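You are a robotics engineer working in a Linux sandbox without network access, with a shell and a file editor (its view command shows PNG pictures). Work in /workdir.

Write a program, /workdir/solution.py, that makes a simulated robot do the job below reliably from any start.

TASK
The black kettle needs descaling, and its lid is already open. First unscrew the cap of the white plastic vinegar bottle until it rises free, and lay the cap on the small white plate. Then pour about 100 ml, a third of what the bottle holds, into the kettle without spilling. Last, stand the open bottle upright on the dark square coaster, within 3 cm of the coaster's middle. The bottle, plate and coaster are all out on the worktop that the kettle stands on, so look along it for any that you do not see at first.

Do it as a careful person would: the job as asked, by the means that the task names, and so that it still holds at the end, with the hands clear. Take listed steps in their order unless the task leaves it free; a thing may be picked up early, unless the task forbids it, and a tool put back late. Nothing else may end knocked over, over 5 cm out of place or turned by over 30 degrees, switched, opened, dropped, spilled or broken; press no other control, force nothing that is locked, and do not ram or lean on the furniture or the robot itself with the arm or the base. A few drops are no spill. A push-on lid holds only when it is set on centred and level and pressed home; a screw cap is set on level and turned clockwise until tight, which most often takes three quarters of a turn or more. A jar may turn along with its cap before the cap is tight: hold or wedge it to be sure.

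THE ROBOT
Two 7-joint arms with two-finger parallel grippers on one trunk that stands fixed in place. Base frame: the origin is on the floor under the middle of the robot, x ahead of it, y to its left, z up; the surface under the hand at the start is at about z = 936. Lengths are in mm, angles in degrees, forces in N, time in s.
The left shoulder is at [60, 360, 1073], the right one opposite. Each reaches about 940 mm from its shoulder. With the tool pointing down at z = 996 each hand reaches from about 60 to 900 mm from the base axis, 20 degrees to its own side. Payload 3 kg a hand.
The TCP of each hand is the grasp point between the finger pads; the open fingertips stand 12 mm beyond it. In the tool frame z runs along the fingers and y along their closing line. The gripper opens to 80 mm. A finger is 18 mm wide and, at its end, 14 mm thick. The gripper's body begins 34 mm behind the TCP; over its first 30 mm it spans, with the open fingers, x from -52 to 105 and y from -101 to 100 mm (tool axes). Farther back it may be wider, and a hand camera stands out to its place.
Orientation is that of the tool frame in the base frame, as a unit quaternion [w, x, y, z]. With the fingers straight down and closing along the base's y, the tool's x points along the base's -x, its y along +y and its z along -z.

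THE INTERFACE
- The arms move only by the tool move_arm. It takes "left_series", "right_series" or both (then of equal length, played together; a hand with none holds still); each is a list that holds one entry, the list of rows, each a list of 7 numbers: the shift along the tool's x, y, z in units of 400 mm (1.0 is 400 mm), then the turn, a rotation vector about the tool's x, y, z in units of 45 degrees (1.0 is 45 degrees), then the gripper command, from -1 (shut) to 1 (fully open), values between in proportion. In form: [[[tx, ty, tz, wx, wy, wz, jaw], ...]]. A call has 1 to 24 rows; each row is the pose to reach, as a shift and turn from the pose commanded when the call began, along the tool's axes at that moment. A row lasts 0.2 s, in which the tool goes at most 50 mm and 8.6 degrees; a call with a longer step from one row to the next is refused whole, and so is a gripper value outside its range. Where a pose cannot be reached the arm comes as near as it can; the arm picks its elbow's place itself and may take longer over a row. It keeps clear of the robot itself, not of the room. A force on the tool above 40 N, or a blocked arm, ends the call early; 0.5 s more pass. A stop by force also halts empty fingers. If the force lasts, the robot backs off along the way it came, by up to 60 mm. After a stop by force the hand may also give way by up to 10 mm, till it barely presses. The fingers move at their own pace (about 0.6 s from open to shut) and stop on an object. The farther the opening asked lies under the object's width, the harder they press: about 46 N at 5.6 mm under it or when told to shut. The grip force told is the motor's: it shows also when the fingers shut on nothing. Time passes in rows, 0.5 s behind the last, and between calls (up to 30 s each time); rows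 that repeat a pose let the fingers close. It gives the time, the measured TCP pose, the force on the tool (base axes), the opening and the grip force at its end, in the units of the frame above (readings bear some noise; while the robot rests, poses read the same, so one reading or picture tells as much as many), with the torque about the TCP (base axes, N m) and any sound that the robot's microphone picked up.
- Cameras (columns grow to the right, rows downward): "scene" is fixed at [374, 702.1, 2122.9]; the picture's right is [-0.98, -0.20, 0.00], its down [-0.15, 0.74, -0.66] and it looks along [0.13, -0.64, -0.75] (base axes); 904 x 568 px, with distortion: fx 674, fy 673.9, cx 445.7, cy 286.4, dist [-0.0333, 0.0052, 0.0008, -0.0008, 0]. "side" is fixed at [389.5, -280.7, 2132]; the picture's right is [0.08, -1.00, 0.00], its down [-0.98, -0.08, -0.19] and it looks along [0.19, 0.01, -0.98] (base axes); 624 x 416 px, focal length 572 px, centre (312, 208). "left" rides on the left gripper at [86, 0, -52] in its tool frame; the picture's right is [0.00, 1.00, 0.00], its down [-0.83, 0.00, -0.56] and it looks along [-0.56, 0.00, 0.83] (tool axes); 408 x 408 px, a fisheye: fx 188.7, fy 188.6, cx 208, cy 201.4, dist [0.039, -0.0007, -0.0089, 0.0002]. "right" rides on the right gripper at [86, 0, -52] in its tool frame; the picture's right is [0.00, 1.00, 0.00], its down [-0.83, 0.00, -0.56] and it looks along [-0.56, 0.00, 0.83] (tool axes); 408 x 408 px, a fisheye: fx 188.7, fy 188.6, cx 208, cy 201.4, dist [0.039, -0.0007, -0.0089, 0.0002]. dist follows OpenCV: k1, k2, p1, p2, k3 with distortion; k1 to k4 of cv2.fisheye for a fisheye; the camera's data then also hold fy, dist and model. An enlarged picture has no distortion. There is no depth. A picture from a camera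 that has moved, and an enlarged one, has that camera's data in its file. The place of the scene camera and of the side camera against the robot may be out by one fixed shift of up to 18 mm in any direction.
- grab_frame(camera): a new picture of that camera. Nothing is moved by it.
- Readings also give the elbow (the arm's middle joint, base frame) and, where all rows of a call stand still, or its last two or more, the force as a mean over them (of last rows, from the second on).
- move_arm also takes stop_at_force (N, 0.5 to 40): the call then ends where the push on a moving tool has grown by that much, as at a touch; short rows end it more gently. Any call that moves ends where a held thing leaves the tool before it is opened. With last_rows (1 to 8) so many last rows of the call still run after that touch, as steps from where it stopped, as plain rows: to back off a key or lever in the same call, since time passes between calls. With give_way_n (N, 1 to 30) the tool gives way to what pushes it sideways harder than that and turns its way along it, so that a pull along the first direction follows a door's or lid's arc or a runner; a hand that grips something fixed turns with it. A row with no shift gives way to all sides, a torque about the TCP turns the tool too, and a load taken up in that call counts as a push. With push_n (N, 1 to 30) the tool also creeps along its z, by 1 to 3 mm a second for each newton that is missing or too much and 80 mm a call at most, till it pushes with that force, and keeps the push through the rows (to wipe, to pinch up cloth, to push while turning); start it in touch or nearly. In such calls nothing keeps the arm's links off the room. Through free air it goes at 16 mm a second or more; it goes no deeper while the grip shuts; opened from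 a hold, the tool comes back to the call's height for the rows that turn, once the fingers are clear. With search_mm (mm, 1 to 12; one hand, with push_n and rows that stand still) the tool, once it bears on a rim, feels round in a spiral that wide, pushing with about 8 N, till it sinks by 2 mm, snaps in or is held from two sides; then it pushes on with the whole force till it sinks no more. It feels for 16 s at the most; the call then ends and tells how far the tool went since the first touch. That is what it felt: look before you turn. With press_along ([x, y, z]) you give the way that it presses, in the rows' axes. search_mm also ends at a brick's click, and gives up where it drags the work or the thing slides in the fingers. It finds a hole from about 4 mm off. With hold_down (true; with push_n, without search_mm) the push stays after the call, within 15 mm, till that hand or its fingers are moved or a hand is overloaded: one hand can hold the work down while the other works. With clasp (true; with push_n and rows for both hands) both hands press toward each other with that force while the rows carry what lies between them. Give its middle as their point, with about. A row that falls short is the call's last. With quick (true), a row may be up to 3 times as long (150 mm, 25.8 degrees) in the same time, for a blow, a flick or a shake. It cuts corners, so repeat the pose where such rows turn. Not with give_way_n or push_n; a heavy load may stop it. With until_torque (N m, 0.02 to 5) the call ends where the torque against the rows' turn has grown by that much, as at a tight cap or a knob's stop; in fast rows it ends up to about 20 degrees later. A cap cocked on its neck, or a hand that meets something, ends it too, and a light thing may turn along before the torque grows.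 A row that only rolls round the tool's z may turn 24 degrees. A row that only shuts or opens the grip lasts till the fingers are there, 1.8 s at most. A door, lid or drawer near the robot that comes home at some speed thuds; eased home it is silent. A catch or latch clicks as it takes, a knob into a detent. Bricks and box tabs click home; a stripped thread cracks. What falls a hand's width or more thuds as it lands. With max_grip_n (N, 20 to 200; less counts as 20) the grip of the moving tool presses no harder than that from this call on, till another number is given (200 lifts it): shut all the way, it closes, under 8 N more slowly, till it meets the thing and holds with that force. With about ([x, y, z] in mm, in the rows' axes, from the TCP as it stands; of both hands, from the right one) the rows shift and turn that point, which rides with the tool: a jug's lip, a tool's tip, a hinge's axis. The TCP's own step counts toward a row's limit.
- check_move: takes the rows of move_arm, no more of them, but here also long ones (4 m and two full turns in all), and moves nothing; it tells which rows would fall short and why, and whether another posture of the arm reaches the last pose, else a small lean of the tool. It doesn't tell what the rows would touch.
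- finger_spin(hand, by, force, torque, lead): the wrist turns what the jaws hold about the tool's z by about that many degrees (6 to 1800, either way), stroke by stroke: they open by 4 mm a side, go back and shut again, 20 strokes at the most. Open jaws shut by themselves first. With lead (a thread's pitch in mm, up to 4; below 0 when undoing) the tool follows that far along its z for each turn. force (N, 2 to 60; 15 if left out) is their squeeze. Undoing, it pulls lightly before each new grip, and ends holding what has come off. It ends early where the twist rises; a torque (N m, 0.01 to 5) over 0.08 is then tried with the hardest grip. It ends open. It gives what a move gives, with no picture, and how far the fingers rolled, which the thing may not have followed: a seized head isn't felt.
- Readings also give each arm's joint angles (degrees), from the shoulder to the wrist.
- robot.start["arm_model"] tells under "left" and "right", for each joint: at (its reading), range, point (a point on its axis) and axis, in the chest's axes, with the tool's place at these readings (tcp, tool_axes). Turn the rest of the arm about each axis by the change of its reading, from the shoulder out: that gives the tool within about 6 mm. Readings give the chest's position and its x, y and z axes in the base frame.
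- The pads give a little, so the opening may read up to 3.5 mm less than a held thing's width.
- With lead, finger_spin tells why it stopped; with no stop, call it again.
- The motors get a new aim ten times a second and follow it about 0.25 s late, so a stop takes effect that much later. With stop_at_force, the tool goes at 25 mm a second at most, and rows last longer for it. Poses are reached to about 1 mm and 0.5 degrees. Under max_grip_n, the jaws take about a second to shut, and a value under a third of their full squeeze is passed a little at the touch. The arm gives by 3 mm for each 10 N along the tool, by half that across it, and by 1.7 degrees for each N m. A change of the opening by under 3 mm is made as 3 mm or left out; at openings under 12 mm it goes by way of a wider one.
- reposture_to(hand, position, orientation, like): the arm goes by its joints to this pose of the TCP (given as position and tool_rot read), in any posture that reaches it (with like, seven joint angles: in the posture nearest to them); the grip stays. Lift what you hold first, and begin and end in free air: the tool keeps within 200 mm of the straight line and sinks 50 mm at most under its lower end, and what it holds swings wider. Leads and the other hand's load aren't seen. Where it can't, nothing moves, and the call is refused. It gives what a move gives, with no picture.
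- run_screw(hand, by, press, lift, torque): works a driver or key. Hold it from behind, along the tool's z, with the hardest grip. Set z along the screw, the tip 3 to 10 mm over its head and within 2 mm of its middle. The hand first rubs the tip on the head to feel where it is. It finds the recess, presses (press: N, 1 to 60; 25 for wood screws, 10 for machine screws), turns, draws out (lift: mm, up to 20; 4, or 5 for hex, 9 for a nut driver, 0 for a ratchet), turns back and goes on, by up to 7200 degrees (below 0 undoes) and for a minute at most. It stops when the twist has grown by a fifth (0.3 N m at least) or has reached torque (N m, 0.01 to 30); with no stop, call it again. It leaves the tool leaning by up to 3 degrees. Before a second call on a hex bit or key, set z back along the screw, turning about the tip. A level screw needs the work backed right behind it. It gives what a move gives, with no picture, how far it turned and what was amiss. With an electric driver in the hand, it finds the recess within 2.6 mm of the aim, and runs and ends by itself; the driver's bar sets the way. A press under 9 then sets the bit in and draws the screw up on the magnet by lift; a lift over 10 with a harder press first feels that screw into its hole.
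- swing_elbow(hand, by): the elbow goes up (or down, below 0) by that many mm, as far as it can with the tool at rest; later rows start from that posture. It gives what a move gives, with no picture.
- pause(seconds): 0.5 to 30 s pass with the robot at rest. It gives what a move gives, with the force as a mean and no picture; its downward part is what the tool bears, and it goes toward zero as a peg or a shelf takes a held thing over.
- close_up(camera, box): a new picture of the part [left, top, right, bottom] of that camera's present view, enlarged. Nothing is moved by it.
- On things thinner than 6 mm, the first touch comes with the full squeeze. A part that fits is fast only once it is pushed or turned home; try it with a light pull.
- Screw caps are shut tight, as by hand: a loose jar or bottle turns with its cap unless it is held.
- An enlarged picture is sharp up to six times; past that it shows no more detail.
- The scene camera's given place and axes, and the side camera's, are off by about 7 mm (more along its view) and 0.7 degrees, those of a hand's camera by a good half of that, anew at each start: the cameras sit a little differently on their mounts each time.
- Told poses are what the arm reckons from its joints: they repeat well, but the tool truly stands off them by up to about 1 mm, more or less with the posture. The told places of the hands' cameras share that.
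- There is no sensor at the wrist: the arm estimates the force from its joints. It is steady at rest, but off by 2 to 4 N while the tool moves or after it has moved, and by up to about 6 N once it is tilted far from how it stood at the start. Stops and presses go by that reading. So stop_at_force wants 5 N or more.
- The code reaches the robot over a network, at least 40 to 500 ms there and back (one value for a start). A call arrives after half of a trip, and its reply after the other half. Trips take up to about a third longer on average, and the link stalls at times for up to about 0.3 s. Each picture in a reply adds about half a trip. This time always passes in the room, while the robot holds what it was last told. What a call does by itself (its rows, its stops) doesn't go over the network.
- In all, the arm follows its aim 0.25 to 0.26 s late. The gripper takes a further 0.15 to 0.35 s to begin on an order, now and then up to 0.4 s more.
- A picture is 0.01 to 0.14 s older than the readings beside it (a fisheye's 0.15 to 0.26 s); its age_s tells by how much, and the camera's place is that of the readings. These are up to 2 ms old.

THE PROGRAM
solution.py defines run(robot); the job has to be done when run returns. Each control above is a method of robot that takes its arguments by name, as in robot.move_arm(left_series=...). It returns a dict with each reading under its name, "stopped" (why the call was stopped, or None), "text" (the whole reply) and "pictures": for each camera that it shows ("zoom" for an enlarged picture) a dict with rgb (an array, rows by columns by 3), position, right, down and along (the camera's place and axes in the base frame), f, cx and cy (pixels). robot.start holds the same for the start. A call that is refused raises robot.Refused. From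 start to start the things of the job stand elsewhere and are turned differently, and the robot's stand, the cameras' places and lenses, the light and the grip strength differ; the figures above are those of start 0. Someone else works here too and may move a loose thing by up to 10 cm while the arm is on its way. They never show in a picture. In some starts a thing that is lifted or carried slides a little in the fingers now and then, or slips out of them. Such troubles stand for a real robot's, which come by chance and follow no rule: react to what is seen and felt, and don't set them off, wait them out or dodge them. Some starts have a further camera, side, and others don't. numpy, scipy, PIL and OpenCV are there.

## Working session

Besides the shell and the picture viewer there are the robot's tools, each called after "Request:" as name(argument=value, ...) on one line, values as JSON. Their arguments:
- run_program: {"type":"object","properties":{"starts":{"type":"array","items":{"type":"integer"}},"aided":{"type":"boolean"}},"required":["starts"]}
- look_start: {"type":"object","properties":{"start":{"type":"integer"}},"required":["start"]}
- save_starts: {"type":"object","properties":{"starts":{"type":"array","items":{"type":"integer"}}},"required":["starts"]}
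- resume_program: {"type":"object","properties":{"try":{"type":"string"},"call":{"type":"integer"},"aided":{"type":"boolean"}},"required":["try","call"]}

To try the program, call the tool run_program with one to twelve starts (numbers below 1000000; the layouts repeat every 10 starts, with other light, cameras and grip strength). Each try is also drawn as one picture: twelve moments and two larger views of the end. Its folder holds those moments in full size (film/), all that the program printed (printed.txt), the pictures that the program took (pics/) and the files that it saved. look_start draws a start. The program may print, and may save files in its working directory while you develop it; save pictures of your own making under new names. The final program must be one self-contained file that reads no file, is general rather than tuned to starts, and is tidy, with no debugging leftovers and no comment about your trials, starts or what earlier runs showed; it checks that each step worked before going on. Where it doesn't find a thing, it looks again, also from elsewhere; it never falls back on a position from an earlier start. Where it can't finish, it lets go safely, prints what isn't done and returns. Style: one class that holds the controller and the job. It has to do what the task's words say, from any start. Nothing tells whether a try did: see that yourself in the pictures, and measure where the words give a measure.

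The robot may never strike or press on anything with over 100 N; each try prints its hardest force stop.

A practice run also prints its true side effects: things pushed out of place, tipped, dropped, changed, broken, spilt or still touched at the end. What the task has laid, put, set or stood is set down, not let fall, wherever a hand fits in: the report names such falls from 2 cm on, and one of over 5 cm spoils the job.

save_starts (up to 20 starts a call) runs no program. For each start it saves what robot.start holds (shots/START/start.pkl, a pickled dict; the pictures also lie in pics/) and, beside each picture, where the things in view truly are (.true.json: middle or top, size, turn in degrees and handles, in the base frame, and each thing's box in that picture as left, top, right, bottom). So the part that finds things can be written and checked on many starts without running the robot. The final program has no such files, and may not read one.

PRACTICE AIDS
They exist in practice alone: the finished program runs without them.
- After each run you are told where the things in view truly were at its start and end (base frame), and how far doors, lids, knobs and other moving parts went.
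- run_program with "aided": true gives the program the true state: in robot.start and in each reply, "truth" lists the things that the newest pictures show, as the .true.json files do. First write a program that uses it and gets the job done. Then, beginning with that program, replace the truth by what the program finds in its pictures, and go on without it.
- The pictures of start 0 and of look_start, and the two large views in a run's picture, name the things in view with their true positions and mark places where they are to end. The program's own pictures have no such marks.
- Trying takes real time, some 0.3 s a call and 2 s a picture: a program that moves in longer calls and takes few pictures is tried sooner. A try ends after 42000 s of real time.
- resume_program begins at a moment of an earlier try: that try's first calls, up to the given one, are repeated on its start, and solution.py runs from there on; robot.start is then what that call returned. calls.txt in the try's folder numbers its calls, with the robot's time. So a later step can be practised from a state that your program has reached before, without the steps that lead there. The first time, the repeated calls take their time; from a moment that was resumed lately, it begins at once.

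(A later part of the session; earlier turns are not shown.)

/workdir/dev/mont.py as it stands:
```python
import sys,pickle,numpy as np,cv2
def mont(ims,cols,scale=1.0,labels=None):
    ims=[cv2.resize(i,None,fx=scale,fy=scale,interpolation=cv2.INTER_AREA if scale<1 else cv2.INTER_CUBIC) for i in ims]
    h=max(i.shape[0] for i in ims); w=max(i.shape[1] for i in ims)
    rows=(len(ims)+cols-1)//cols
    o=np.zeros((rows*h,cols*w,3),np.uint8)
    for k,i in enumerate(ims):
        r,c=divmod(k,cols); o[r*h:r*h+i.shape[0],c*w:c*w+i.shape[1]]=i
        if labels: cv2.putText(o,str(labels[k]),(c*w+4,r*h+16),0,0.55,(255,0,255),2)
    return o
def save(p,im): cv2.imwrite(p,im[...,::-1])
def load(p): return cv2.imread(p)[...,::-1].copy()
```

```bash
cd /workdir; ls; ls runs; cat dev/mk.sh; wc -l dev/parts/*; cat dev/parts/a_vision.py
```

```text
dev
pics
runs
shots
solution.py
start0
view
002_start6
003_start6
004_start6
005_start6
006_start6
007_start6
008_start20
008_start21
009_start20
009_start21
010_start22
010_start23
010_start24
010_start25
010_start26
010_start27
010_start28
010_start29
cd /workdir; cat dev/parts/a_vision.py dev/parts/b_job.py dev/parts/z_log.py > solution.py; python3 -c "import solution"
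  266 dev/parts/a_vision.py
  433 dev/parts/b_job.py
   77 dev/parts/z_log.py
  776 total
"""Descaling the kettle: uncap the vinegar, pour 100 ml into the kettle, stand the bottle on the coaster.

The right hand holds the bottle from the side, the left hand works the cap from above. Things are found by
fitting their outlines in the hand cameras' pictures, and the pour is metered by the bottle's loss of weight.
Lengths are in mm, angles in degrees, forces in N, volumes in ml.
"""
from types import SimpleNamespace

import cv2
import numpy as np
from scipy.ndimage import map_coordinates
from scipy.optimize import least_squares
from scipy.spatial.transform import Rotation

X, Y, UP = np.eye(3)
TABLE_Z = 936.0
WORKTOP = np.array([[340.0, -760.0], [1000.0, 420.0]])

CAMERA_PLACE = np.array([86.0, 0.0, -52.0])
CAMERA_AXES = np.array([[0, 1, 0], [-0.8269, 0, -0.5624], [-0.5624, 0, 0.8269]]).T
OPEN_PAD = np.array([[9, 40, 8.7], [9, 48.9, 8.7], [9, 48.9, -5.7], [-9, 48.7, -5.6], [-9, 41, -5.4]])
FINGER = np.array([[x, y, z] for x in (-11, 11) for y, z in ((-2, 13), (14, 13), (-2, -7), (12, -34), (32, -22))])

EDGE_KERNEL = np.array([1, 1, 1, 0.6, 0, -0.6, -1, -1, -1]) / 3.6

BOTTLE_PROFILE = [(0, 31), (2, 34.5), (6, 36), (116, 36), (120, 35.6), (124, 34.7), (128, 33), (164, 15)]
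BOTTLE_HEIGHT = 188.0
KETTLE_HEIGHT = 212.0


def turn(axis, degrees):
    return Rotation.from_rotvec(np.radians(degrees) * np.asarray(axis, float)).as_matrix()


def bearing(vector):
    return np.degrees(np.arctan2(vector[1], vector[0]))


def revolve(profile, centre=(0, 0, 0), axes=np.eye(3)):
    """Points on the surface that a (height, radius) profile sweeps round the z axis."""
    angles = np.linspace(0, 2 * np.pi, 48, endpoint=False)
    return np.array([[r * np.cos(a), r * np.sin(a), z] for z, r in profile for a in angles]) @ axes.T + centre


def block(xs, ys, zs):
    """All points with these coordinates."""
    return np.array([[x, y, z] for x in xs for y in ys for z in zs], float)


# A shape is the picture layer it stands out in, its convex parts, points inside it and points just outside it.
# The x axis of these last two is turned toward the camera.
BODY_PARTS = [revolve(BOTTLE_PROFILE), revolve([(164, 15), (188, 15.2)]), revolve([(170, 17.5), (172.5, 17.5)])]
BOTTLE_INSIDE = np.vstack([block([0], [-25, 0, 25], range(5, 130, 20)), block([0], [0], [145, 165, 180])])
BOTTLE_OUTSIDE = np.vstack([block([0], [-52, 52], range(5, 130, 20)), block([52], [-20, 0, 20], [0])])
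SHAPES = {
    "bottle": ("pale", BODY_PARTS + [revolve([(175, 18), (191, 18)])], BOTTLE_INSIDE, BOTTLE_OUTSIDE),
    "open bottle": ("pale", BODY_PARTS, BOTTLE_INSIDE, BOTTLE_OUTSIDE),
    "cap": ("pale", [revolve([(0, 18), (16, 18)])], revolve([(8, 4), (8, 11)])[::6], revolve([(8, 30)])[::4]),
    "plate": ("pale", [revolve([(0, 50), (15, 84), (17, 84)])],
              revolve([(10, 30), (14, 66)])[::4], revolve([(14, 100)])[::2]),
    "coaster": ("dark", [block([-48, 48], [-48, 48], [0, 6])],
                revolve([(6, 15), (6, 38)])[::4], revolve([(6, 78)])[::2]),
    "kettle": ("dark", [revolve([(16, 78), (212, 58)]), revolve([(0, 87), (16, 87)]),
                        np.array([[-77, 0, 212], [-54, 18, 212], [-54, -18, 212], [-60, 0, 188]]),
                        revolve([(-2, 56), (2, 56)], (53, 0, 271), turn(Y, 82)),
                        revolve([(72, 9), (185, 9)], (126, 0, 0)), revolve([(55, 8), (118, 8)], (0, 0, 194), turn(Y, 90))],
               np.vstack([block([0], [-48, 0, 48], range(20, 200, 35)), block([68], [-20, 20], [15])]),
               np.vstack([block([0], [-106, 106], [10, 30]), block([75], [-75, 75], [0]), block([106], [-30, 30], [0])])),
}
OTHER_HAND = [block([-35, 25], [-103, 103], [-32, -115]), block([20, 110], [-26, 26], [-32, -90]),
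              block([-60, 60], [-60, 60], [-115, -330])]
KETTLE_LID_SIDE = np.vstack([block([128], [0], range(80, 190, 15)), block([54], [-35, 0, 35], [255, 272, 290])])


def project(view, points):
    """Fisheye pixels of points."""
    local = (points - view.eye) @ view.axes
    off_axis = np.hypot(local[..., 0], local[..., 1]) + 1e-9
    angle = np.minimum(np.arctan2(off_axis, local[..., 2]), 1.5)
    radius = angle * np.polyval([*view.dist[::-1], 1.0], angle ** 2)
    return local[..., :2] * (radius / off_axis)[..., None] * view.focal + view.centre


def sample(layer, pixels):
    return map_coordinates(layer, np.moveaxis(pixels[..., ::-1], -1, 0), order=1, cval=np.nan)


def mean_seen(values):
    """Mean over the last axis of what is not hidden, and the share that is not."""
    seen = np.isfinite(values)
    return np.nansum(values, axis=-1) / np.maximum(seen.sum(-1), 1), seen.mean(-1)


def make_view(picture):
    """A picture as two layers, both near 0 on the wooden worktop, with its camera placed in the tool frame."""
    red, _, blue = np.moveaxis(picture["rgb"].astype(float), 2, 0)
    wood = (red - blue > 0.25 * (red + blue)) & (red > 70)
    wood_red, wood_blue = (np.median(red[wood]), np.median(blue[wood])) if wood.sum() > 2000 else (180.0, 80.0)
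    pale = (blue - red * wood_blue / wood_red) / (0.6 * red + 0.4 * wood_red)
    return SimpleNamespace(layers={"pale": pale, "dark": 1 - red / wood_red},
                           eye=CAMERA_PLACE, axes=CAMERA_AXES, dist=list(picture["dist"]),
                           focal=np.array([picture["f"], picture["fy"]]),
                           centre=np.array([picture["cx"], picture["cy"]]) - 0.5)


def moved(view, position, rotation):
    """The same view with its camera carried from a frame with this pose into that frame's parent."""
    return SimpleNamespace(**{**vars(view), "eye": position + rotation @ view.eye, "axes": rotation @ view.axes})


def hide(view, parts):
    """Blank these convex parts, and what lies outside the lens's circle."""
    rows, columns = np.indices(view.layers["pale"].shape)
    mask = (np.hypot(columns - view.centre[0], rows - view.centre[1]) > 1.13 * view.focal[0]).astype(np.uint8)
    for part in parts:
        outline, _ = silhouette([part], view.eye, 2.0)
        cv2.fillPoly(mask, [np.round(project(view, outline)).astype(np.int32)], 1)
    view.layers = {name: np.where(mask, np.nan, layer) for name, layer in view.layers.items()}


def trace(corners, spacing):
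    """Evenly spaced points along a polyline, and its direction at each."""
    legs = np.diff(corners, axis=0)
    lengths = np.linalg.norm(legs, axis=1) + 1e-9
    ends = np.cumsum(lengths)
    along = np.arange(spacing / 2, ends[-1], spacing)
    leg = np.searchsorted(ends, along)
    tangents = legs[leg] / lengths[leg, None]
    return corners[leg + 1] - tangents * (ends[leg] - along)[:, None], tangents


def silhouette(parts, eye, spacing):
    """Points and tangents of the outline that convex parts together show to the eye, clockwise in a picture."""
    facing = Rotation.align_vectors([np.vstack(parts).mean(0) - eye], [UP])[0].as_matrix()

    def flatten(points):
        local = (points - eye) @ facing
        return (1000 * local[:, :2] / np.maximum(local[:, 2:], 1.0)).astype(np.float32)

    hulls = [part[cv2.convexHull(flatten(part), returnPoints=False)[:, 0]] for part in parts]
    polygons = [flatten(hull) for hull in hulls]
    outline = []
    for hull, own in zip(hulls, polygons):
        points, tangents = trace(np.vstack([hull, hull[:1]]), spacing)
        free = [all(other is own or cv2.pointPolygonTest(other, (float(u), float(v)), False) < 0 for other in polygons)
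                for u, v in flatten(points)]
        outline.append(np.hstack([points, tangents])[free])
    return np.split(np.vstack(outline), 2, axis=1)


def find_edges(view, layer, points, tangents, reach):
    """Near each outline point, the pixel where the layer falls outward, the normal and the edge's weight."""
    pixels = project(view, points)
    along = project(view, points + 0.1 * tangents) - pixels
    normals = along[:, ::-1] * [1, -1] / (np.linalg.norm(along, axis=1, keepdims=True) + 1e-12)
    steps = np.arange(-reach - 2, reach + 2.01, 0.5)
    across = pixels[:, None] + steps[:, None] * normals[:, None]
    falls = {name: np.lib.stride_tricks.sliding_window_view(sample(values, across), 9, axis=1) @ EDGE_KERNEL
             for name, values in view.layers.items()}
    seen = np.isfinite(falls["pale"][:, 2 * reach])
    fall = np.nan_to_num(falls[layer] if layer else np.hypot(1.5 * falls["pale"], falls["dark"]))
    offsets = steps[4:-4]
    best = 1 + np.argmax((fall * (1 - 0.4 * (offsets / reach) ** 2))[:, 1:-1], axis=1)
    before, peak, after = (fall[np.arange(len(best)), best + k] for k in (-1, 0, 1))
    offset = offsets[best] + 0.25 * np.clip((before - after) / np.minimum(before - 2 * peak + after, -1e-6), -2, 2)
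    weight = np.clip((peak - 0.04) / 0.08, 0, 1) * (peak >= np.maximum(before, after))
    return (pixels + offset[:, None] * normals)[seen], normals[seen], weight[seen], seen


def fit_outline(views, layer, outline_from, pose_of, guess, reaches=(10, 6, 3, 2)):
    """Refine the parameters of pose_of until an outline lies on the pictures' edges.

    outline_from gives the outline for an eye in the thing's own frame. Also returns the share that found an edge.
    """
    guess = params = np.array(guess, float)
    for reach in reaches:
        position, rotation = pose_of(params)
        matches = []
        for view in views:
            points, tangents = outline_from((view.eye - position) @ rotation)
            placed = points @ rotation.T + position
            zoom = max(1.0, view.focal[0] / np.median(np.linalg.norm(placed - view.eye, axis=1)))
            edge, normal, weight, seen = find_edges(view, layer, placed, tangents @ rotation.T, round(reach * zoom))
            matches.append((view, points[seen], edge, normal / zoom, weight))

        def gaps(trial):
            position, rotation = pose_of(trial)
            return np.concatenate([weight * ((project(view, points @ rotation.T + position) - edge) * normal).sum(1)
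                                   for view, points, edge, normal, weight in matches] + [0.01 * (trial - guess)])

        params = least_squares(gaps, params, loss="cauchy", f_scale=reach / 4, max_nfev=20).x
    weights = np.concatenate([match[-1] for match in matches])
    return params, (weights * (abs(gaps(params)[:len(weights)]) < 1.3 * weights)).sum() / max(len(weights), 20)


def calibrate(view):
    """The camera's true place and axes in the tool frame, from where it sees the black pads of the open jaws."""
    outline = [np.vstack(halves) for halves in zip(trace(OPEN_PAD, 1.0), trace((OPEN_PAD * [1, -1, 1])[::-1], 1.0))]

    def pads_pose(params):
        roll = turn(CAMERA_AXES[:, 2], -params[3])
        return CAMERA_PLACE - roll @ (CAMERA_PLACE + params[:3]), roll

    params, support = fit_outline([view], "dark", lambda eye: outline, pads_pose, np.zeros(4), (8, 5, 3, 2, 1))
    return CAMERA_PLACE + params[:3], CAMERA_AXES @ turn(UP, params[3]), support


def likeness(views, name, places):
    """How well a thing standing at each of these places would explain the pictures, from 0 to 1."""
    layer, _, inside, outside = SHAPES[name]
    total, weights = 0.0, 0.0
    for view in views:
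        toward = (view.eye - places) * [1, 1, 0]
        toward /= np.linalg.norm(toward, axis=1, keepdims=True) + 1e-9
        axes = np.stack([toward, np.cross(UP, toward), np.broadcast_to(UP, toward.shape)], axis=1)
        shade = np.clip((view.layers[layer] - 0.08) / 0.16 if layer == "pale" else (view.layers[layer] - 0.4) / 0.2, 0, 1)
        (within, seen_in), (around, seen_out) = (mean_seen(sample(shade, project(view, places[:, None] + probes @ axes)))
                                                 for probes in (inside, outside))
        total += seen_in * seen_out * within * (1 - around)
        weights += seen_in * seen_out
    return total / np.maximum(weights, 0.6)


def refine(views, name, foot, yaw):
    """Fit a standing thing's place, and its yaw if it shows one, from a close guess."""
    layer, parts, _, _ = SHAPES[name]
    turns = name in ("kettle", "coaster")
    (x, y, yaw), support = fit_outline(
        views, layer if turns or name == "plate" else None, lambda eye: silhouette(parts, eye, 3.0),
        lambda params: (np.array([*params[:2], foot[2]]), turn(UP, params[2] * turns)), [*foot[:2], yaw])
    return SimpleNamespace(foot=np.array([x, y, foot[2]]), yaw=yaw, support=support, seen=True)


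def locate(views, name, area=WORKTOP, base=TABLE_Z):
    """The foot position and the yaw of a thing that stands within area, or None."""
    places = block(*(np.arange(low, high, 10.0) for low, high in area.T), [base])
    scores = likeness(views, name, places)
    for _ in range(3):
        place = places[np.argmax(scores)]
        if scores.max() < 0.35:
            break
        yaws = range(0, 90, 15) if name == "coaster" else [lid_bearing(views, place) if name == "kettle" else 0]
        best = max((refine(views, name, place, yaw) for yaw in yaws), key=lambda fit: fit.support)
        if best.support > 0.35:
            best.score = scores.max()
            return best
        scores[np.linalg.norm(places - place, axis=1) < 30] = 0
    return None


def lid_bearing(views, place):
    """The side on which a kettle at this place has its handle and its open lid."""
    yaws = np.arange(-265, 95, 10)
    probes = place + np.array([KETTLE_LID_SIDE @ turn(UP, yaw).T for yaw in yaws])
    scores = 0.0
    for view in views:
        bare = SimpleNamespace(**vars(view))
        hide(bare, [SHAPES["kettle"][1][0] * [1.1, 1.1, 1.05] + place])
        scores += np.nansum(np.clip((sample(bare.layers["dark"], project(bare, probes)) - 0.4) / 0.2, -0.3, 1), axis=1)
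    return yaws[np.argmax(scores)]


def own_parts(width):
    """The gripper's parts that its own camera sees, in the tool frame."""
    fingers = [(FINGER + Y * width / 2) * [1, side, 1] for side in (1, -1)]
    return fingers + [block([-60, 22], [y, y + 75], [-34, -90]) for y in (-150, -75, 0, 75)]
```

```bash
cd /workdir; cat dev/parts/b_job.py; cat dev/parts/z_log.py
```

```text
SHOULDERS = {"left": np.array([60.0, 360.0]), "right": np.array([60.0, -360.0])}
LOOKOUTS = np.array([[380.0, 250, 1330], [500, 220, 1280], [450, 20, 1350], [420, -130, 1380]])
READY = np.array([470.0, -220, 1250])
READY_HEADING = -50.0
READY_JOINTS = [27, -20, 19, 143, -83, 90, -56]
TRAVEL_Z = 1200.0
ATTEMPTS = 4

# The bottle's foot and axes in the frame of the hand that holds it. The bottle's x axis runs along the fingers.
HELD_FOOT = np.array([-72.0, 0, 5])
HELD_AXES = np.array([[0.0, 0, 1], [0, -1, 0], [1, 0, 0]])
CAP_GRIP_HEIGHT = 188.0
PLATE_FLOOR = 8.0
COASTER_HEIGHT = 6.0

# Tilt of the bottle; how far its mouth then stands short of the kettle's axis and above the kettle's rim.
POUR_PATH = np.array([(0, 215, 150), (30, 135, 130), (50, 78, 100), (62, 42, 77), (70, 22, 61), (80, 18, 48),
                      (92, 18, 39), (100, 18, 35)], float)


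def downward(yaw):
    return turn(UP, yaw) @ np.diag([-1.0, 1, -1])


def distance(a, b):
    """Distance along the worktop."""
    return np.linalg.norm(np.asarray(a)[..., :2] - np.asarray(b)[..., :2], axis=-1)


def around(place, reach):
    return np.array([place[:2] - reach, place[:2] + reach])


def easy_heading(foot):
    """The direction in which the right hand points most easily when it holds a bottle at foot."""
    shoulder = SHOULDERS["right"]
    return bearing(foot[:2] - shoulder) - np.interp(distance(foot, shoulder), [400, 550, 750, 850, 900], [70, 60, 50, 40, 30])


def wrist_gap(foot, heading, place):
    """How far a place lies from the right hand and wrist when they hold a bottle at foot."""
    behind = -turn(UP, heading)[:, 0]
    return distance(place, foot + behind * np.clip((place - foot) @ behind, 0, 300))


class Descaling:
    def __init__(self, robot):
        self.robot = robot
        self.now = robot.start
        self.jaws = {"left": 1.0, "right": 1.0}
        self.cameras = {hand: (CAMERA_PLACE, CAMERA_AXES, 0.3) for hand in ("left", "right")}
        self.things = {}
        self.hold = None
        self.has_cap = False
        self.capped = True
        self.clear_x = None

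    def run(self):
        steps = [("finding the things", self.survey),
                 ("unscrewing the cap", self.unscrew),
                 ("laying the cap on the plate", self.lay_cap),
                 ("pouring the vinegar into the kettle", self.pour),
                 ("standing the bottle on the coaster", self.stand_on_coaster)]
        for index, (deed, step) in enumerate(steps):
            try:
                if not any(step() for _ in range(ATTEMPTS)):
                    raise RuntimeError(f"{deed} did not work")
            except (RuntimeError, self.robot.Refused) as trouble:
                print(f"Stopped: {trouble}. Not done: {', '.join(name for name, _ in steps[index:])}.")
                self.let_go()
                return
        print("Done.")

    # Moving

    def call(self, control, **arguments):
        self.now = getattr(self.robot, control)(**arguments)
        return self.now

    def pose(self, hand):
        w, x, y, z = self.now[f"{hand}_tool_rot"]
        return np.array(self.now[f"{hand}_position"], float), Rotation.from_quat([x, y, z, w]).as_matrix()

    def width(self, hand):
        return self.now[f"{hand}_gripper_width"]

    def series(self, hand, poses):
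        position, rotation = self.pose(hand)
        rows = [[*(rotation.T @ (place - position) / 400),
                 *Rotation.from_matrix(rotation.T @ axes).as_rotvec(degrees=True) / 45, self.jaws[hand]]
                for place, axes in poses]
        return {f"{hand}_series": [np.array(rows).tolist()]}

    def follow(self, hand, poses, **options):
        """Pass through poses, one a row. Returns why the arm stopped early, if it did."""
        for first in range(0, len(poses), 24):
            stopped = self.call("move_arm", **self.series(hand, poses[first:first + 24]), **options)["stopped"]
            if stopped:
                return stopped
        return None

    def line(self, hand, position, rotation, step, swing):
        """Poses on the straight way to a pose, gently started and ended."""
        start, axes = self.pose(hand)
        turning = Rotation.from_matrix(axes.T @ rotation).as_rotvec()
        count = int(np.ceil(max(np.linalg.norm(position - start) / step, np.degrees(np.linalg.norm(turning)) / swing, 1)))
        shares = np.cumsum(np.convolve(np.ones(count), np.ones(3))) / (3 * count)
        return [(start + (position - start) * share, axes @ Rotation.from_rotvec(turning * share).as_matrix())
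                for share in shares]

    def move(self, hand, position, rotation=None, step=35, swing=7):
        """Go straight to a pose through free air. False if a held thing was lost on the way."""
        rotation = self.pose(hand)[1] if rotation is None else rotation
        stopped = self.follow(hand, self.line(hand, position, rotation, step, swing))
        if self.lost_load(hand):
            return False
        if stopped or np.linalg.norm(self.pose(hand)[0] - position) > 8:
            raise RuntimeError(f"the {hand} hand did not get where it should ({stopped or 'out of reach'})")
        return True

    def rise(self, hand, height):
        position = self.pose(hand)[0]
        return position[2] > height - 3 or self.move(hand, np.array([*position[:2], height]), step=25)

    def lower_to_touch(self, hand, depth):
        """Lower by depth at the most. True if the hand or its load came to bear on something."""
        position, rotation = self.pose(hand)
        poses = [(position - UP * drop, rotation) for drop in np.arange(2, depth + 1, 2)]
        return bool(self.follow(hand, poses, stop_at_force=5))

    def grip(self, hand, opening):
        self.jaws[hand] = opening / 40 - 1
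        self.follow(hand, [self.pose(hand)] * 2)

    def lost_load(self, hand):
        """Notice from the jaws' width that the cap or the bottle has gone."""
        if hand == "left" and self.has_cap and not 28 < self.width(hand) < 40:
            self.has_cap = False
            return True
        if hand == "right" and self.hold and not 60 < self.width(hand) < 74:
            self.hold = None
            return True
        return False

    # Seeing

    def picture(self, hand):
        return self.robot.grab_frame(camera=hand)["pictures"][hand]

    def view(self, hand, picture=None):
        """What a hand's camera sees of the room, with the grippers and the hand's own load blanked."""
        picture = picture or self.picture(hand)
        view = self.tool_view(hand, picture)
        position, rotation = self.pose(hand)
        parts = []
        if hand == "left" and self.has_cap:
            parts.append(revolve([(-8, 22), (18, 22)]))
        if hand == "right" and self.hold:
            parts += [part * [1.06, 1.06, 1] @ self.hold[1].T + self.hold[0] for part in SHAPES[self.shape("bottle")][1]]
        other_position, other_rotation = self.pose("left" if hand == "right" else "right")
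        for part in OTHER_HAND:
            part = (part @ other_rotation.T + other_position - position) @ rotation
            if (part.mean(0) - view.eye) @ view.axes[:, 2] > 0:
                parts.append(part)
        hide(view, parts)
        return moved(view, position, rotation)

    def tool_view(self, hand, picture):
        view = make_view(picture)
        if self.width(hand) > 79:
            self.cameras[hand] = max(self.cameras[hand], calibrate(view), key=lambda mount: mount[2])
        view.eye, view.axes, _ = self.cameras[hand]
        hide(view, own_parts(self.width(hand)))
        return view

    def shape(self, name):
        return "open bottle" if name == "bottle" and not self.capped else name

    def spot(self, name, views, area=WORKTOP, base=TABLE_Z):
        """Note where a thing stands if the views show it."""
        found = locate(views, self.shape(name), area, base)
        if found:
            self.things[name] = found
        return bool(found)

    def search(self, name):
        """Look for a thing all along the worktop, from one lookout of the left hand after another."""
        for lookout in LOOKOUTS:
            self.park_left(lookout)
            if self.spot(name, [self.view("left")]):
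                return
        raise RuntimeError(f"the {name} is not to be seen")

    def stays(self, name, hand, slack):
        """Look at a thing again. False if it is not within slack of where it was."""
        old, views = self.things[name], [self.view(hand)]
        new = refine(views, self.shape(name), old.foot, old.yaw)
        self.note("refine", name, new)
        if new.support > 0.45:
            self.things[name] = new
        elif not self.spot(name, views, around(old.foot, 130), old.foot[2]):
            old.seen = False
        return self.things[name].seen and distance(old.foot, self.things[name].foot) < slack

    def park_left(self, place=LOOKOUTS[0]):
        position = self.pose("left")[0]
        if position[0] > self.clear_x:
            self.rise("left", TABLE_Z + 80)
            self.move("left", np.array([self.clear_x, *self.pose("left")[0][1:]]))
        self.rise("left", TRAVEL_Z)
        self.move("left", np.array([min(place[0], self.clear_x), *place[1:]]), downward(0))

    # The job

    def survey(self):
        views = [self.view(hand, self.robot.start["pictures"][hand]) for hand in ("left", "right")]
        names = ("kettle", "bottle", "plate", "coaster")
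        missing = [name for name in names if not self.spot(name, views)]
        self.clear_x = self.pose("left")[0][0] + 30
        for name in missing:
            self.search(name)
        self.clear_x = self.things["kettle"].foot[0] - 255
        self.park_left()
        x, y, z, w = Rotation.from_matrix(turn(UP, READY_HEADING) @ HELD_AXES.T).as_quat()
        self.call("reposture_to", hand="right", position=READY.tolist(), orientation=[w, x, y, z], like=READY_JOINTS)
        self.stays("kettle", "right", 0)
        return np.linalg.norm(self.pose("right")[0] - READY) < 8

    def hand_pose(self, foot, axes):
        """The right hand's pose that puts the bottle's foot and axes there."""
        held_foot, held_axes = self.hold or (HELD_FOOT, HELD_AXES)
        rotation = axes @ held_axes.T
        return foot - rotation @ held_foot, rotation

    def bottle_pose(self):
        position, rotation = self.pose("right")
        return position + rotation @ self.hold[0], rotation @ self.hold[1]

    def heading_for(self, foot):
        """A heading for the right hand at foot that keeps it away from the plate and the kettle."""
        def cost(heading):
            return (max(0, 150 - wrist_gap(foot, heading, self.things["plate"].foot)) / 5
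                    + max(0, 230 - wrist_gap(foot, heading, self.things["kettle"].foot)) / 2)
        easy = easy_heading(foot)
        return min(easy + np.arange(-5, 16, 5), key=lambda heading: cost(heading) + abs(heading - easy) / 2)

    def take_bottle(self):
        for _ in range(2 * ATTEMPTS):
            if self.hold:
                return
            self.grip("right", 80)
            self.rise("right", TRAVEL_Z)
            if not self.things["bottle"].seen:
                self.search("bottle")
            if self.close_in():
                self.grip("right", 0)
                self.hold = (HELD_FOOT, HELD_AXES)
                if self.lost_load("right") or not self.measure_hold():
                    self.release_bottle()
        raise RuntimeError("the bottle could not be taken")

    def close_in(self):
        """Bring the open right hand round the bottle, looking on the way. False if the bottle has moved."""
        axes = turn(UP, self.heading_for(self.things["bottle"].foot))
        for back, up, slack in ((90, TRAVEL_Z - TABLE_Z + HELD_FOOT[0], 20), (90, 90, 15), (90, 0, 15), (45, 0, 5)):
            self.move("right", *self.hand_pose(self.things["bottle"].foot + axes @ [-back, 0, up], axes), step=25)
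            if not self.stays("bottle", "right", slack):
                return False
        return self.move("right", *self.hand_pose(self.things["bottle"].foot, axes), step=15)

    def measure_hold(self):
        """See how the bottle sits in the hand."""
        view = self.tool_view("right", self.picture("right"))
        parts = SHAPES[self.shape("bottle")][1]

        def pose_of(params):
            lean = turn(Y, params[3])
            return lean @ HELD_FOOT + params[:3], lean @ HELD_AXES

        params, support = fit_outline([view], None, lambda eye: silhouette(parts, eye, 2.0), pose_of, np.zeros(4),
                                      (10, 6, 4, 3, 2))
        self.note("hold", params, support)
        if support > 0.6:
            self.hold = pose_of(params)
        return True

    def carry(self, foot, heading, step=20):
        return self.move("right", *self.hand_pose(foot, turn(UP, heading)), step=step, swing=5)

    def set_down(self, foot, heading):
        """Carry the upright bottle low to foot and lower it till it stands."""
        here, axes = self.bottle_pose()
        clear = TABLE_Z + 25
        if here[2] < clear - 5 and not self.carry(np.array([*here[:2], clear]), bearing(axes[:, 0]), step=10):
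            return False
        if not (self.carry(np.array([*foot[:2], clear]), heading) and self.measure_hold()
                and self.carry(foot + 5 * UP, heading, step=10)):
            return False
        if not self.lower_to_touch("right", 20):
            raise RuntimeError("the bottle found nothing to stand on")
        if self.lost_load("right"):
            return False
        self.things["bottle"].foot = np.array([*self.bottle_pose()[0][:2], foot[2]])
        return True

    def release_bottle(self):
        self.hold = None
        self.grip("right", 80)
        position, rotation = self.pose("right")
        self.move("right", position + rotation @ [0, 0, -85] + 3 * UP, step=15)

    def working_spot(self):
        """A free place on the worktop that both hands reach."""
        places = block(np.arange(self.clear_x - 165, self.clear_x + 1, 10), np.arange(-330, 0, 10), [TABLE_Z])
        bottle, plate, coaster = (self.things[name].foot for name in ("bottle", "plate", "coaster"))

        def cost(place):
            shortfalls = [distance(place, SHOULDERS["left"]) - 715, 400 - distance(place, SHOULDERS["right"]),
                          2 * (125 - distance(place, coaster)), 210 - wrist_gap(place, easy_heading(place), plate)]
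            return 10 * np.maximum(shortfalls, 0).sum() + distance(place, bottle)

        return min(places, key=cost)

    def unscrew(self):
        self.take_bottle()
        place = self.working_spot()
        heading = easy_heading(place)
        if not self.set_down(place, heading):
            return False
        rotation = downward(heading - 90 + 60)
        self.move("left", self.things["bottle"].foot + UP * (CAP_GRIP_HEIGHT + 75), rotation)
        self.stays("bottle", "left", 10)
        self.jaws["left"] = 56 / 40 - 1
        self.move("left", self.things["bottle"].foot + UP * CAP_GRIP_HEIGHT, step=15)
        for _ in range(3):
            self.call("finger_spin", hand="left", by=-720, force=40, torque=2.0, lead=-3)
            if self.now["left_gripper_force"] > 3:
                break
        else:
            raise RuntimeError("the cap does not come off")
        self.jaws["left"] = -1
        self.has_cap = True
        self.capped = False
        self.move("left", self.pose("left")[0] + 15 * UP, step=8)
        self.rise("left", TRAVEL_Z)
        return True

    def lay_cap(self):
        if not self.has_cap:
            self.view("left")
            self.view("right")
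            self.park_left()
            self.view("left")
            raise RuntimeError("cap lost")
        if not self.things["plate"].seen:
            self.search("plate")
        for height, slack in ((TRAVEL_Z - TABLE_Z, 25), (130, 15), (50, 10)):
            place = self.things["plate"].foot + height * UP
            place[0] = min(place[0], self.clear_x + (200 if height < 100 else 60 if height < 150 else 0))
            if not (self.move("left", place, downward(0)) and self.stays("plate", "left", slack)):
                self.park_left()
                return False
        if not self.move("left", self.things["plate"].foot + UP * (PLATE_FLOOR + 20), step=12):
            return False
        if not self.lower_to_touch("left", 20):
            raise RuntimeError("the cap found nothing to lie on")
        self.has_cap = False
        self.grip("left", 56)
        self.rise("left", TABLE_Z + 90)
        self.view("left")
        self.jaws["left"] = 1
        self.park_left()
        return True

    def pour_pose(self, tilt):
        kettle = self.things["kettle"]
        frame = turn(UP, np.clip(kettle.yaw + 5, -115, -95))
        short, above = (np.interp(tilt, POUR_PATH[:, 0], POUR_PATH[:, column]) for column in (1, 2))
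        axes = frame @ turn(X, -tilt)
        mouth = kettle.foot + frame @ [-8, -short, KETTLE_HEIGHT + above]
        return self.hand_pose(mouth - axes[:, 2] * BOTTLE_HEIGHT, axes)

    def pour(self):
        self.take_bottle()
        foot, axes = self.bottle_pose()
        if not self.carry(np.array([*foot[:2], TABLE_Z + 25]), bearing(axes[:, 0]), step=10):
            return False
        kettle = self.things["kettle"].foot
        if not self.carry(kettle + [-235, 70, 175], -70):
            return False
        self.measure_hold()
        self.stays("kettle", "right", 10)
        if not self.move("right", *self.pour_pose(0), step=20, swing=5):
            return False
        self.follow("right", [self.pour_pose(tilt) for tilt in np.arange(1, 67, 3.0)])
        self.measure_hold()
        self.follow("right", [self.pour_pose(tilt) for tilt in np.arange(63, -1, -3.0)])
        self.measure_hold()
        return True

    def stand_on_coaster(self):
        self.take_bottle()
        self.stays("coaster", "left", 0)
        if not self.things["coaster"].seen:
            self.search("coaster")
        coaster = self.things["coaster"].foot
        heading = self.heading_for(coaster)
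        here, axes = self.bottle_pose()
        if not (self.carry(np.array([here[0] - 30, here[1] + 80, TABLE_Z + 60]), -60)
                and self.carry(coaster + [-30, -130, 30], heading - 10)):
            return False
        if not self.stays("coaster", "left", 20):
            return False
        if not self.set_down(self.things["coaster"].foot + COASTER_HEIGHT * UP, heading):
            return False
        self.release_bottle()
        self.view("right")
        self.rise("right", TRAVEL_Z)
        self.view("right")
        self.view("left")
        return True

    def let_go(self):
        pass

    def note(self, *values):
        pass


def run(robot):
    Descaling(robot).run()


import pickle, traceback, io
OUT = io.StringIO()
def say(*a): print(*a, file=OUT)
np.set_printoptions(precision=1, suppress=True, linewidth=200)
TRUE = {'kettle': 'electric kettle', 'bottle': 'white vinegar bottle', 'coaster': 'slate coaster', 'plate': 'used plate', 'cap': 'lid'}


class Logged(Descaling):
    def __init__(self, robot):
        super().__init__(robot)
        self.T = {t['name']: t for t in robot.start.get('truth', [])}
        self.n = 0; self.log = []; self.shots = []

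    def true_foot(self, name):
        t = self.T.get(TRUE[name])
        if not t: return None
        c = np.array(t['centre'], float)
        if name == 'kettle': c -= 31.5 * turn(UP, t['yaw'])[:, 0]
        return c

    def call(self, control, **k):
        import sys
        raw = self.robot.grab_frame(**k) if control == 'grab_frame' else super().call(control, **k)
        r = {**self.now, 'stopped': None, **raw}; self.n += 1
        f = sys._getframe(1); who = []
        while f.f_code.co_name not in ('run', '<genexpr>'):
            if f.f_code.co_name not in ('follow', 'call', 'picture'): who.append(f.f_code.co_name)
            f = f.f_back
        old = dict(self.T)
        for t in r.get('truth', []): self.T[t['name']] = t
        s = ''
        for name, key in TRUE.items():
            if key in old and np.linalg.norm(np.subtract(old[key]['centre'], self.T[key]['centre'])) > 2.5 and not (name == 'bottle' and self.hold) and not (name == 'cap' and (self.has_cap or (self.hold and self.capped))):
                s += f" MOVED {name} {old[key]['centre']}->{self.T[key]['centre']} tilt {self.T[key].get('tilt')}"
        now = {t['name']: t for t in r.get('truth', [])}
        if self.hold and TRUE['bottle'] in now:
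            p, R = self.pose('right'); t = now[TRUE['bottle']]
            s += f" B {(t['centre'] - p) @ R} t{t['tilt']}/{np.degrees(np.arccos(min(1, R[2, 0]))):.0f}"
        if self.has_cap and 'lid' in now:
            p, R = self.pose('left'); t = now['lid']; s += f" C {(t['centre'] - p) @ R} t{t['tilt']}"
        h = 'left' if 'left_series' in k or 'left' in (k.get('hand'), k.get('camera')) else 'right'
        short = [(a, r[a]) for a in r if 'short' in a]
        say(f"{self.n} {r['clock']:.1f} {'<'.join(who)} {h[0]} {np.array(r[h + '_position'])} F{np.array(r[h + '_ft_force'])} w{r[h + '_gripper_width']}/{r[h + '_gripper_force']:.0f}{s}",
              'STOP ' + r['stopped'] if r['stopped'] else '', short or '', *[r[a] for a in r if 'sound' in a or 'heard' in a])
        e = {a: b for a, b in r.items() if a != 'pictures'}
        e.update(control=control, args=k, who=who, T=dict(self.T), hold=self.hold, has_cap=self.has_cap, capped=self.capped, n=self.n,
                 things={a: dict(vars(b)) for a, b in self.things.items()})
        if control == 'grab_frame': e['picture'] = r['pictures'][k['camera']]; e['hand'] = k['camera']
        self.log.append(e)
        return r

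    def picture(self, hand):
        return self.call('grab_frame', camera=hand)['pictures'][hand]

    def spot(self, name, views, *a, **k):
        ok = super().spot(name, views, *a, **k); f = self.things.get(name); t = self.true_foot(name)
        say('     spot', name, 'NOT FOUND' if not ok else f"{f.foot} yaw {f.yaw:.0f} score {f.score:.2f} sup {f.support:.2f} err {(f.foot - t)[:2] if t is not None else ''}")
        return ok

    def note(self, *v):
        if v[0] == 'refine':
            t = self.true_foot(v[1]); v = ('refine', v[1], v[2].foot, round(v[2].yaw), v[2].support, 'err', (v[2].foot - t)[:2] if t is not None else '')
        say('     ', *[round(a, 2) if isinstance(a, float) else a for a in v])


def run(robot):
    job = Logged(robot)
    try:
        job.run()
    except Exception:
        print(traceback.format_exc())
    start = {a: b for a, b in robot.start.items() if a != 'pictures'}
    start['pictures'] = {h: robot.start['pictures'][h] for h in ('left', 'right') if h in robot.start.get('pictures', {})}
    pickle.dump(dict(start=start, cameras=job.cameras, log=job.log), open('log.pkl', 'wb'))
    open('log.txt', 'w').write(OUT.getvalue())
```

```bash
cd /workdir; cat dev/rp.py; cat dev/t4.py; ls dev; ls runs/010_start29 runs/010_start29/pics | head -60
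```

```text
"""replay helpers"""
import sys,pickle,glob,importlib,time; sys.path[:0]=['/workdir/dev','/workdir']
from mont import *
src=open('/workdir/dev/parts/a_vision.py').read()+open('/workdir/dev/parts/b_job.py').read()
exec(compile(src,'sol','exec'))
np.set_printoptions(precision=1,suppress=True,linewidth=200)
TRUE = {'kettle': 'electric kettle', 'bottle': 'white vinegar bottle', 'coaster': 'slate coaster', 'plate': 'used plate', 'cap': 'lid'}
def runs(*sel): return [f for f in sorted(glob.glob('/workdir/runs/*/log.pkl')) if any(s in f for s in sel)]
def load_run(f):
    L=pickle.load(open(f,'rb')); L['name']=f.split('/')[-2]
    j=Descaling(SimpleNamespace(start=L['start']))
    if L['start']['pictures']:
      for h in('left','right'):
        pic=L['start']['pictures'][h]; j.cameras[h]=calibrate(make_view(pic))
    else: j.cameras=L['cameras']
    return L,j
def at(j,e):
    j.now=e; j.hold=e['hold']; j.has_cap=e['has_cap']; j.capped=e['capped']; j.things={a:SimpleNamespace(**b) for a,b in e['things'].items()}
    v=j.view(e['hand'],e['picture']); v.rgb=e['picture']['rgb']; return v
def true(e,name):
    t=e['T'][TRUE[name]]; c=np.array(t['centre'],float)
    if name=='kettle': c-=31.5*turn(UP,t['yaw'])[:,0]; c[2]=936
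    else: c[2]=t['foot_top_z'][0]
    return c,turn(UP,t['yaw'])
def pics(L,*who): return [e for e in L['log'] if 'picture' in e and (not who or any(w in '<'.join(e['who']) for w in who))]
def overlay(v,items,s=2,sp=4,dim=True):
    im=v.rgb.copy()
    if dim: m=np.isnan(v.layers['pale']); im[m]=(im[m]*0.7).astype(np.uint8)
    im=cv2.resize(im,None,fx=s,fy=s,interpolation=cv2.INTER_CUBIC)
    for n,p,R in items:
        P,_=silhouette([q@R.T+p for q in SHAPES[n][1]],v.eye,sp)
        for u in project(v,P): cv2.circle(im,tuple(int(round(a)) for a in (u+.5)*s-.5),1,(255,0,0),-1)
    return im
from rp import *
L,j=load_run(runs(sys.argv[1])[0]); ims=[]; lab=[]
for e in pics(L):
    if e['n'] in map(int,sys.argv[2:]):
        v=at(j,e); it=[(j.shape('bottle'),*true(e,'bottle')),('kettle',*true(e,'kettle')),('coaster',*true(e,'coaster')),('plate',*true(e,'plate'))]
        if not j.capped and not j.has_cap: it.append(('cap',*true(e,'cap')))
        it=[i for i in it if (i[1]-v.eye)@v.axes[:,2]>0]
        ims.append(overlay(v,it,1.33,5)); lab.append(e['n'])
save('/workdir/view/a.png',mont(ims,3,1,lab))
base.py
e1.py
e2.py
e3.py
e4.py
e5.py
fl.py
geo.py
kin.py
mk.sh
mont.py
parts
pm.py
pourgeo.py
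reach.py
rp.py
t1.py
t2.py
t3.py
t4.py
t5.py
t6.py
t7.py
t8.py
t9.py
vis.py
vt.py
runs/010_start29:
calls.txt
film
film.png
log.pkl
log.txt
pics
printed.txt
solution.py

runs/010_start29/pics:
000_left.json
000_left.png
000_right.json
000_right.png
000_scene.json
000_scene.png
000_side.json
000_side.png
004_right.json
004_right.png
007_right.json
007_right.png
010_right.json
010_right.png
012_right.json
012_right.png
014_right.json
014_right.png
018_right.json
018_right.png
022_right.json
022_right.png
027_left.json
027_left.png
035_left.json
035_left.png
037_left.json
037_left.png
039_left.json
039_left.png
046_left.json
046_left.png
053_right.json
053_right.png
054_right.json
054_right.png
058_right.json
058_right.png
061_right.json
061_right.png
062_left.json
062_left.png
066_left.json
066_left.png
068_right.json
068_right.png
074_right.json
074_right.png
077_right.json
```

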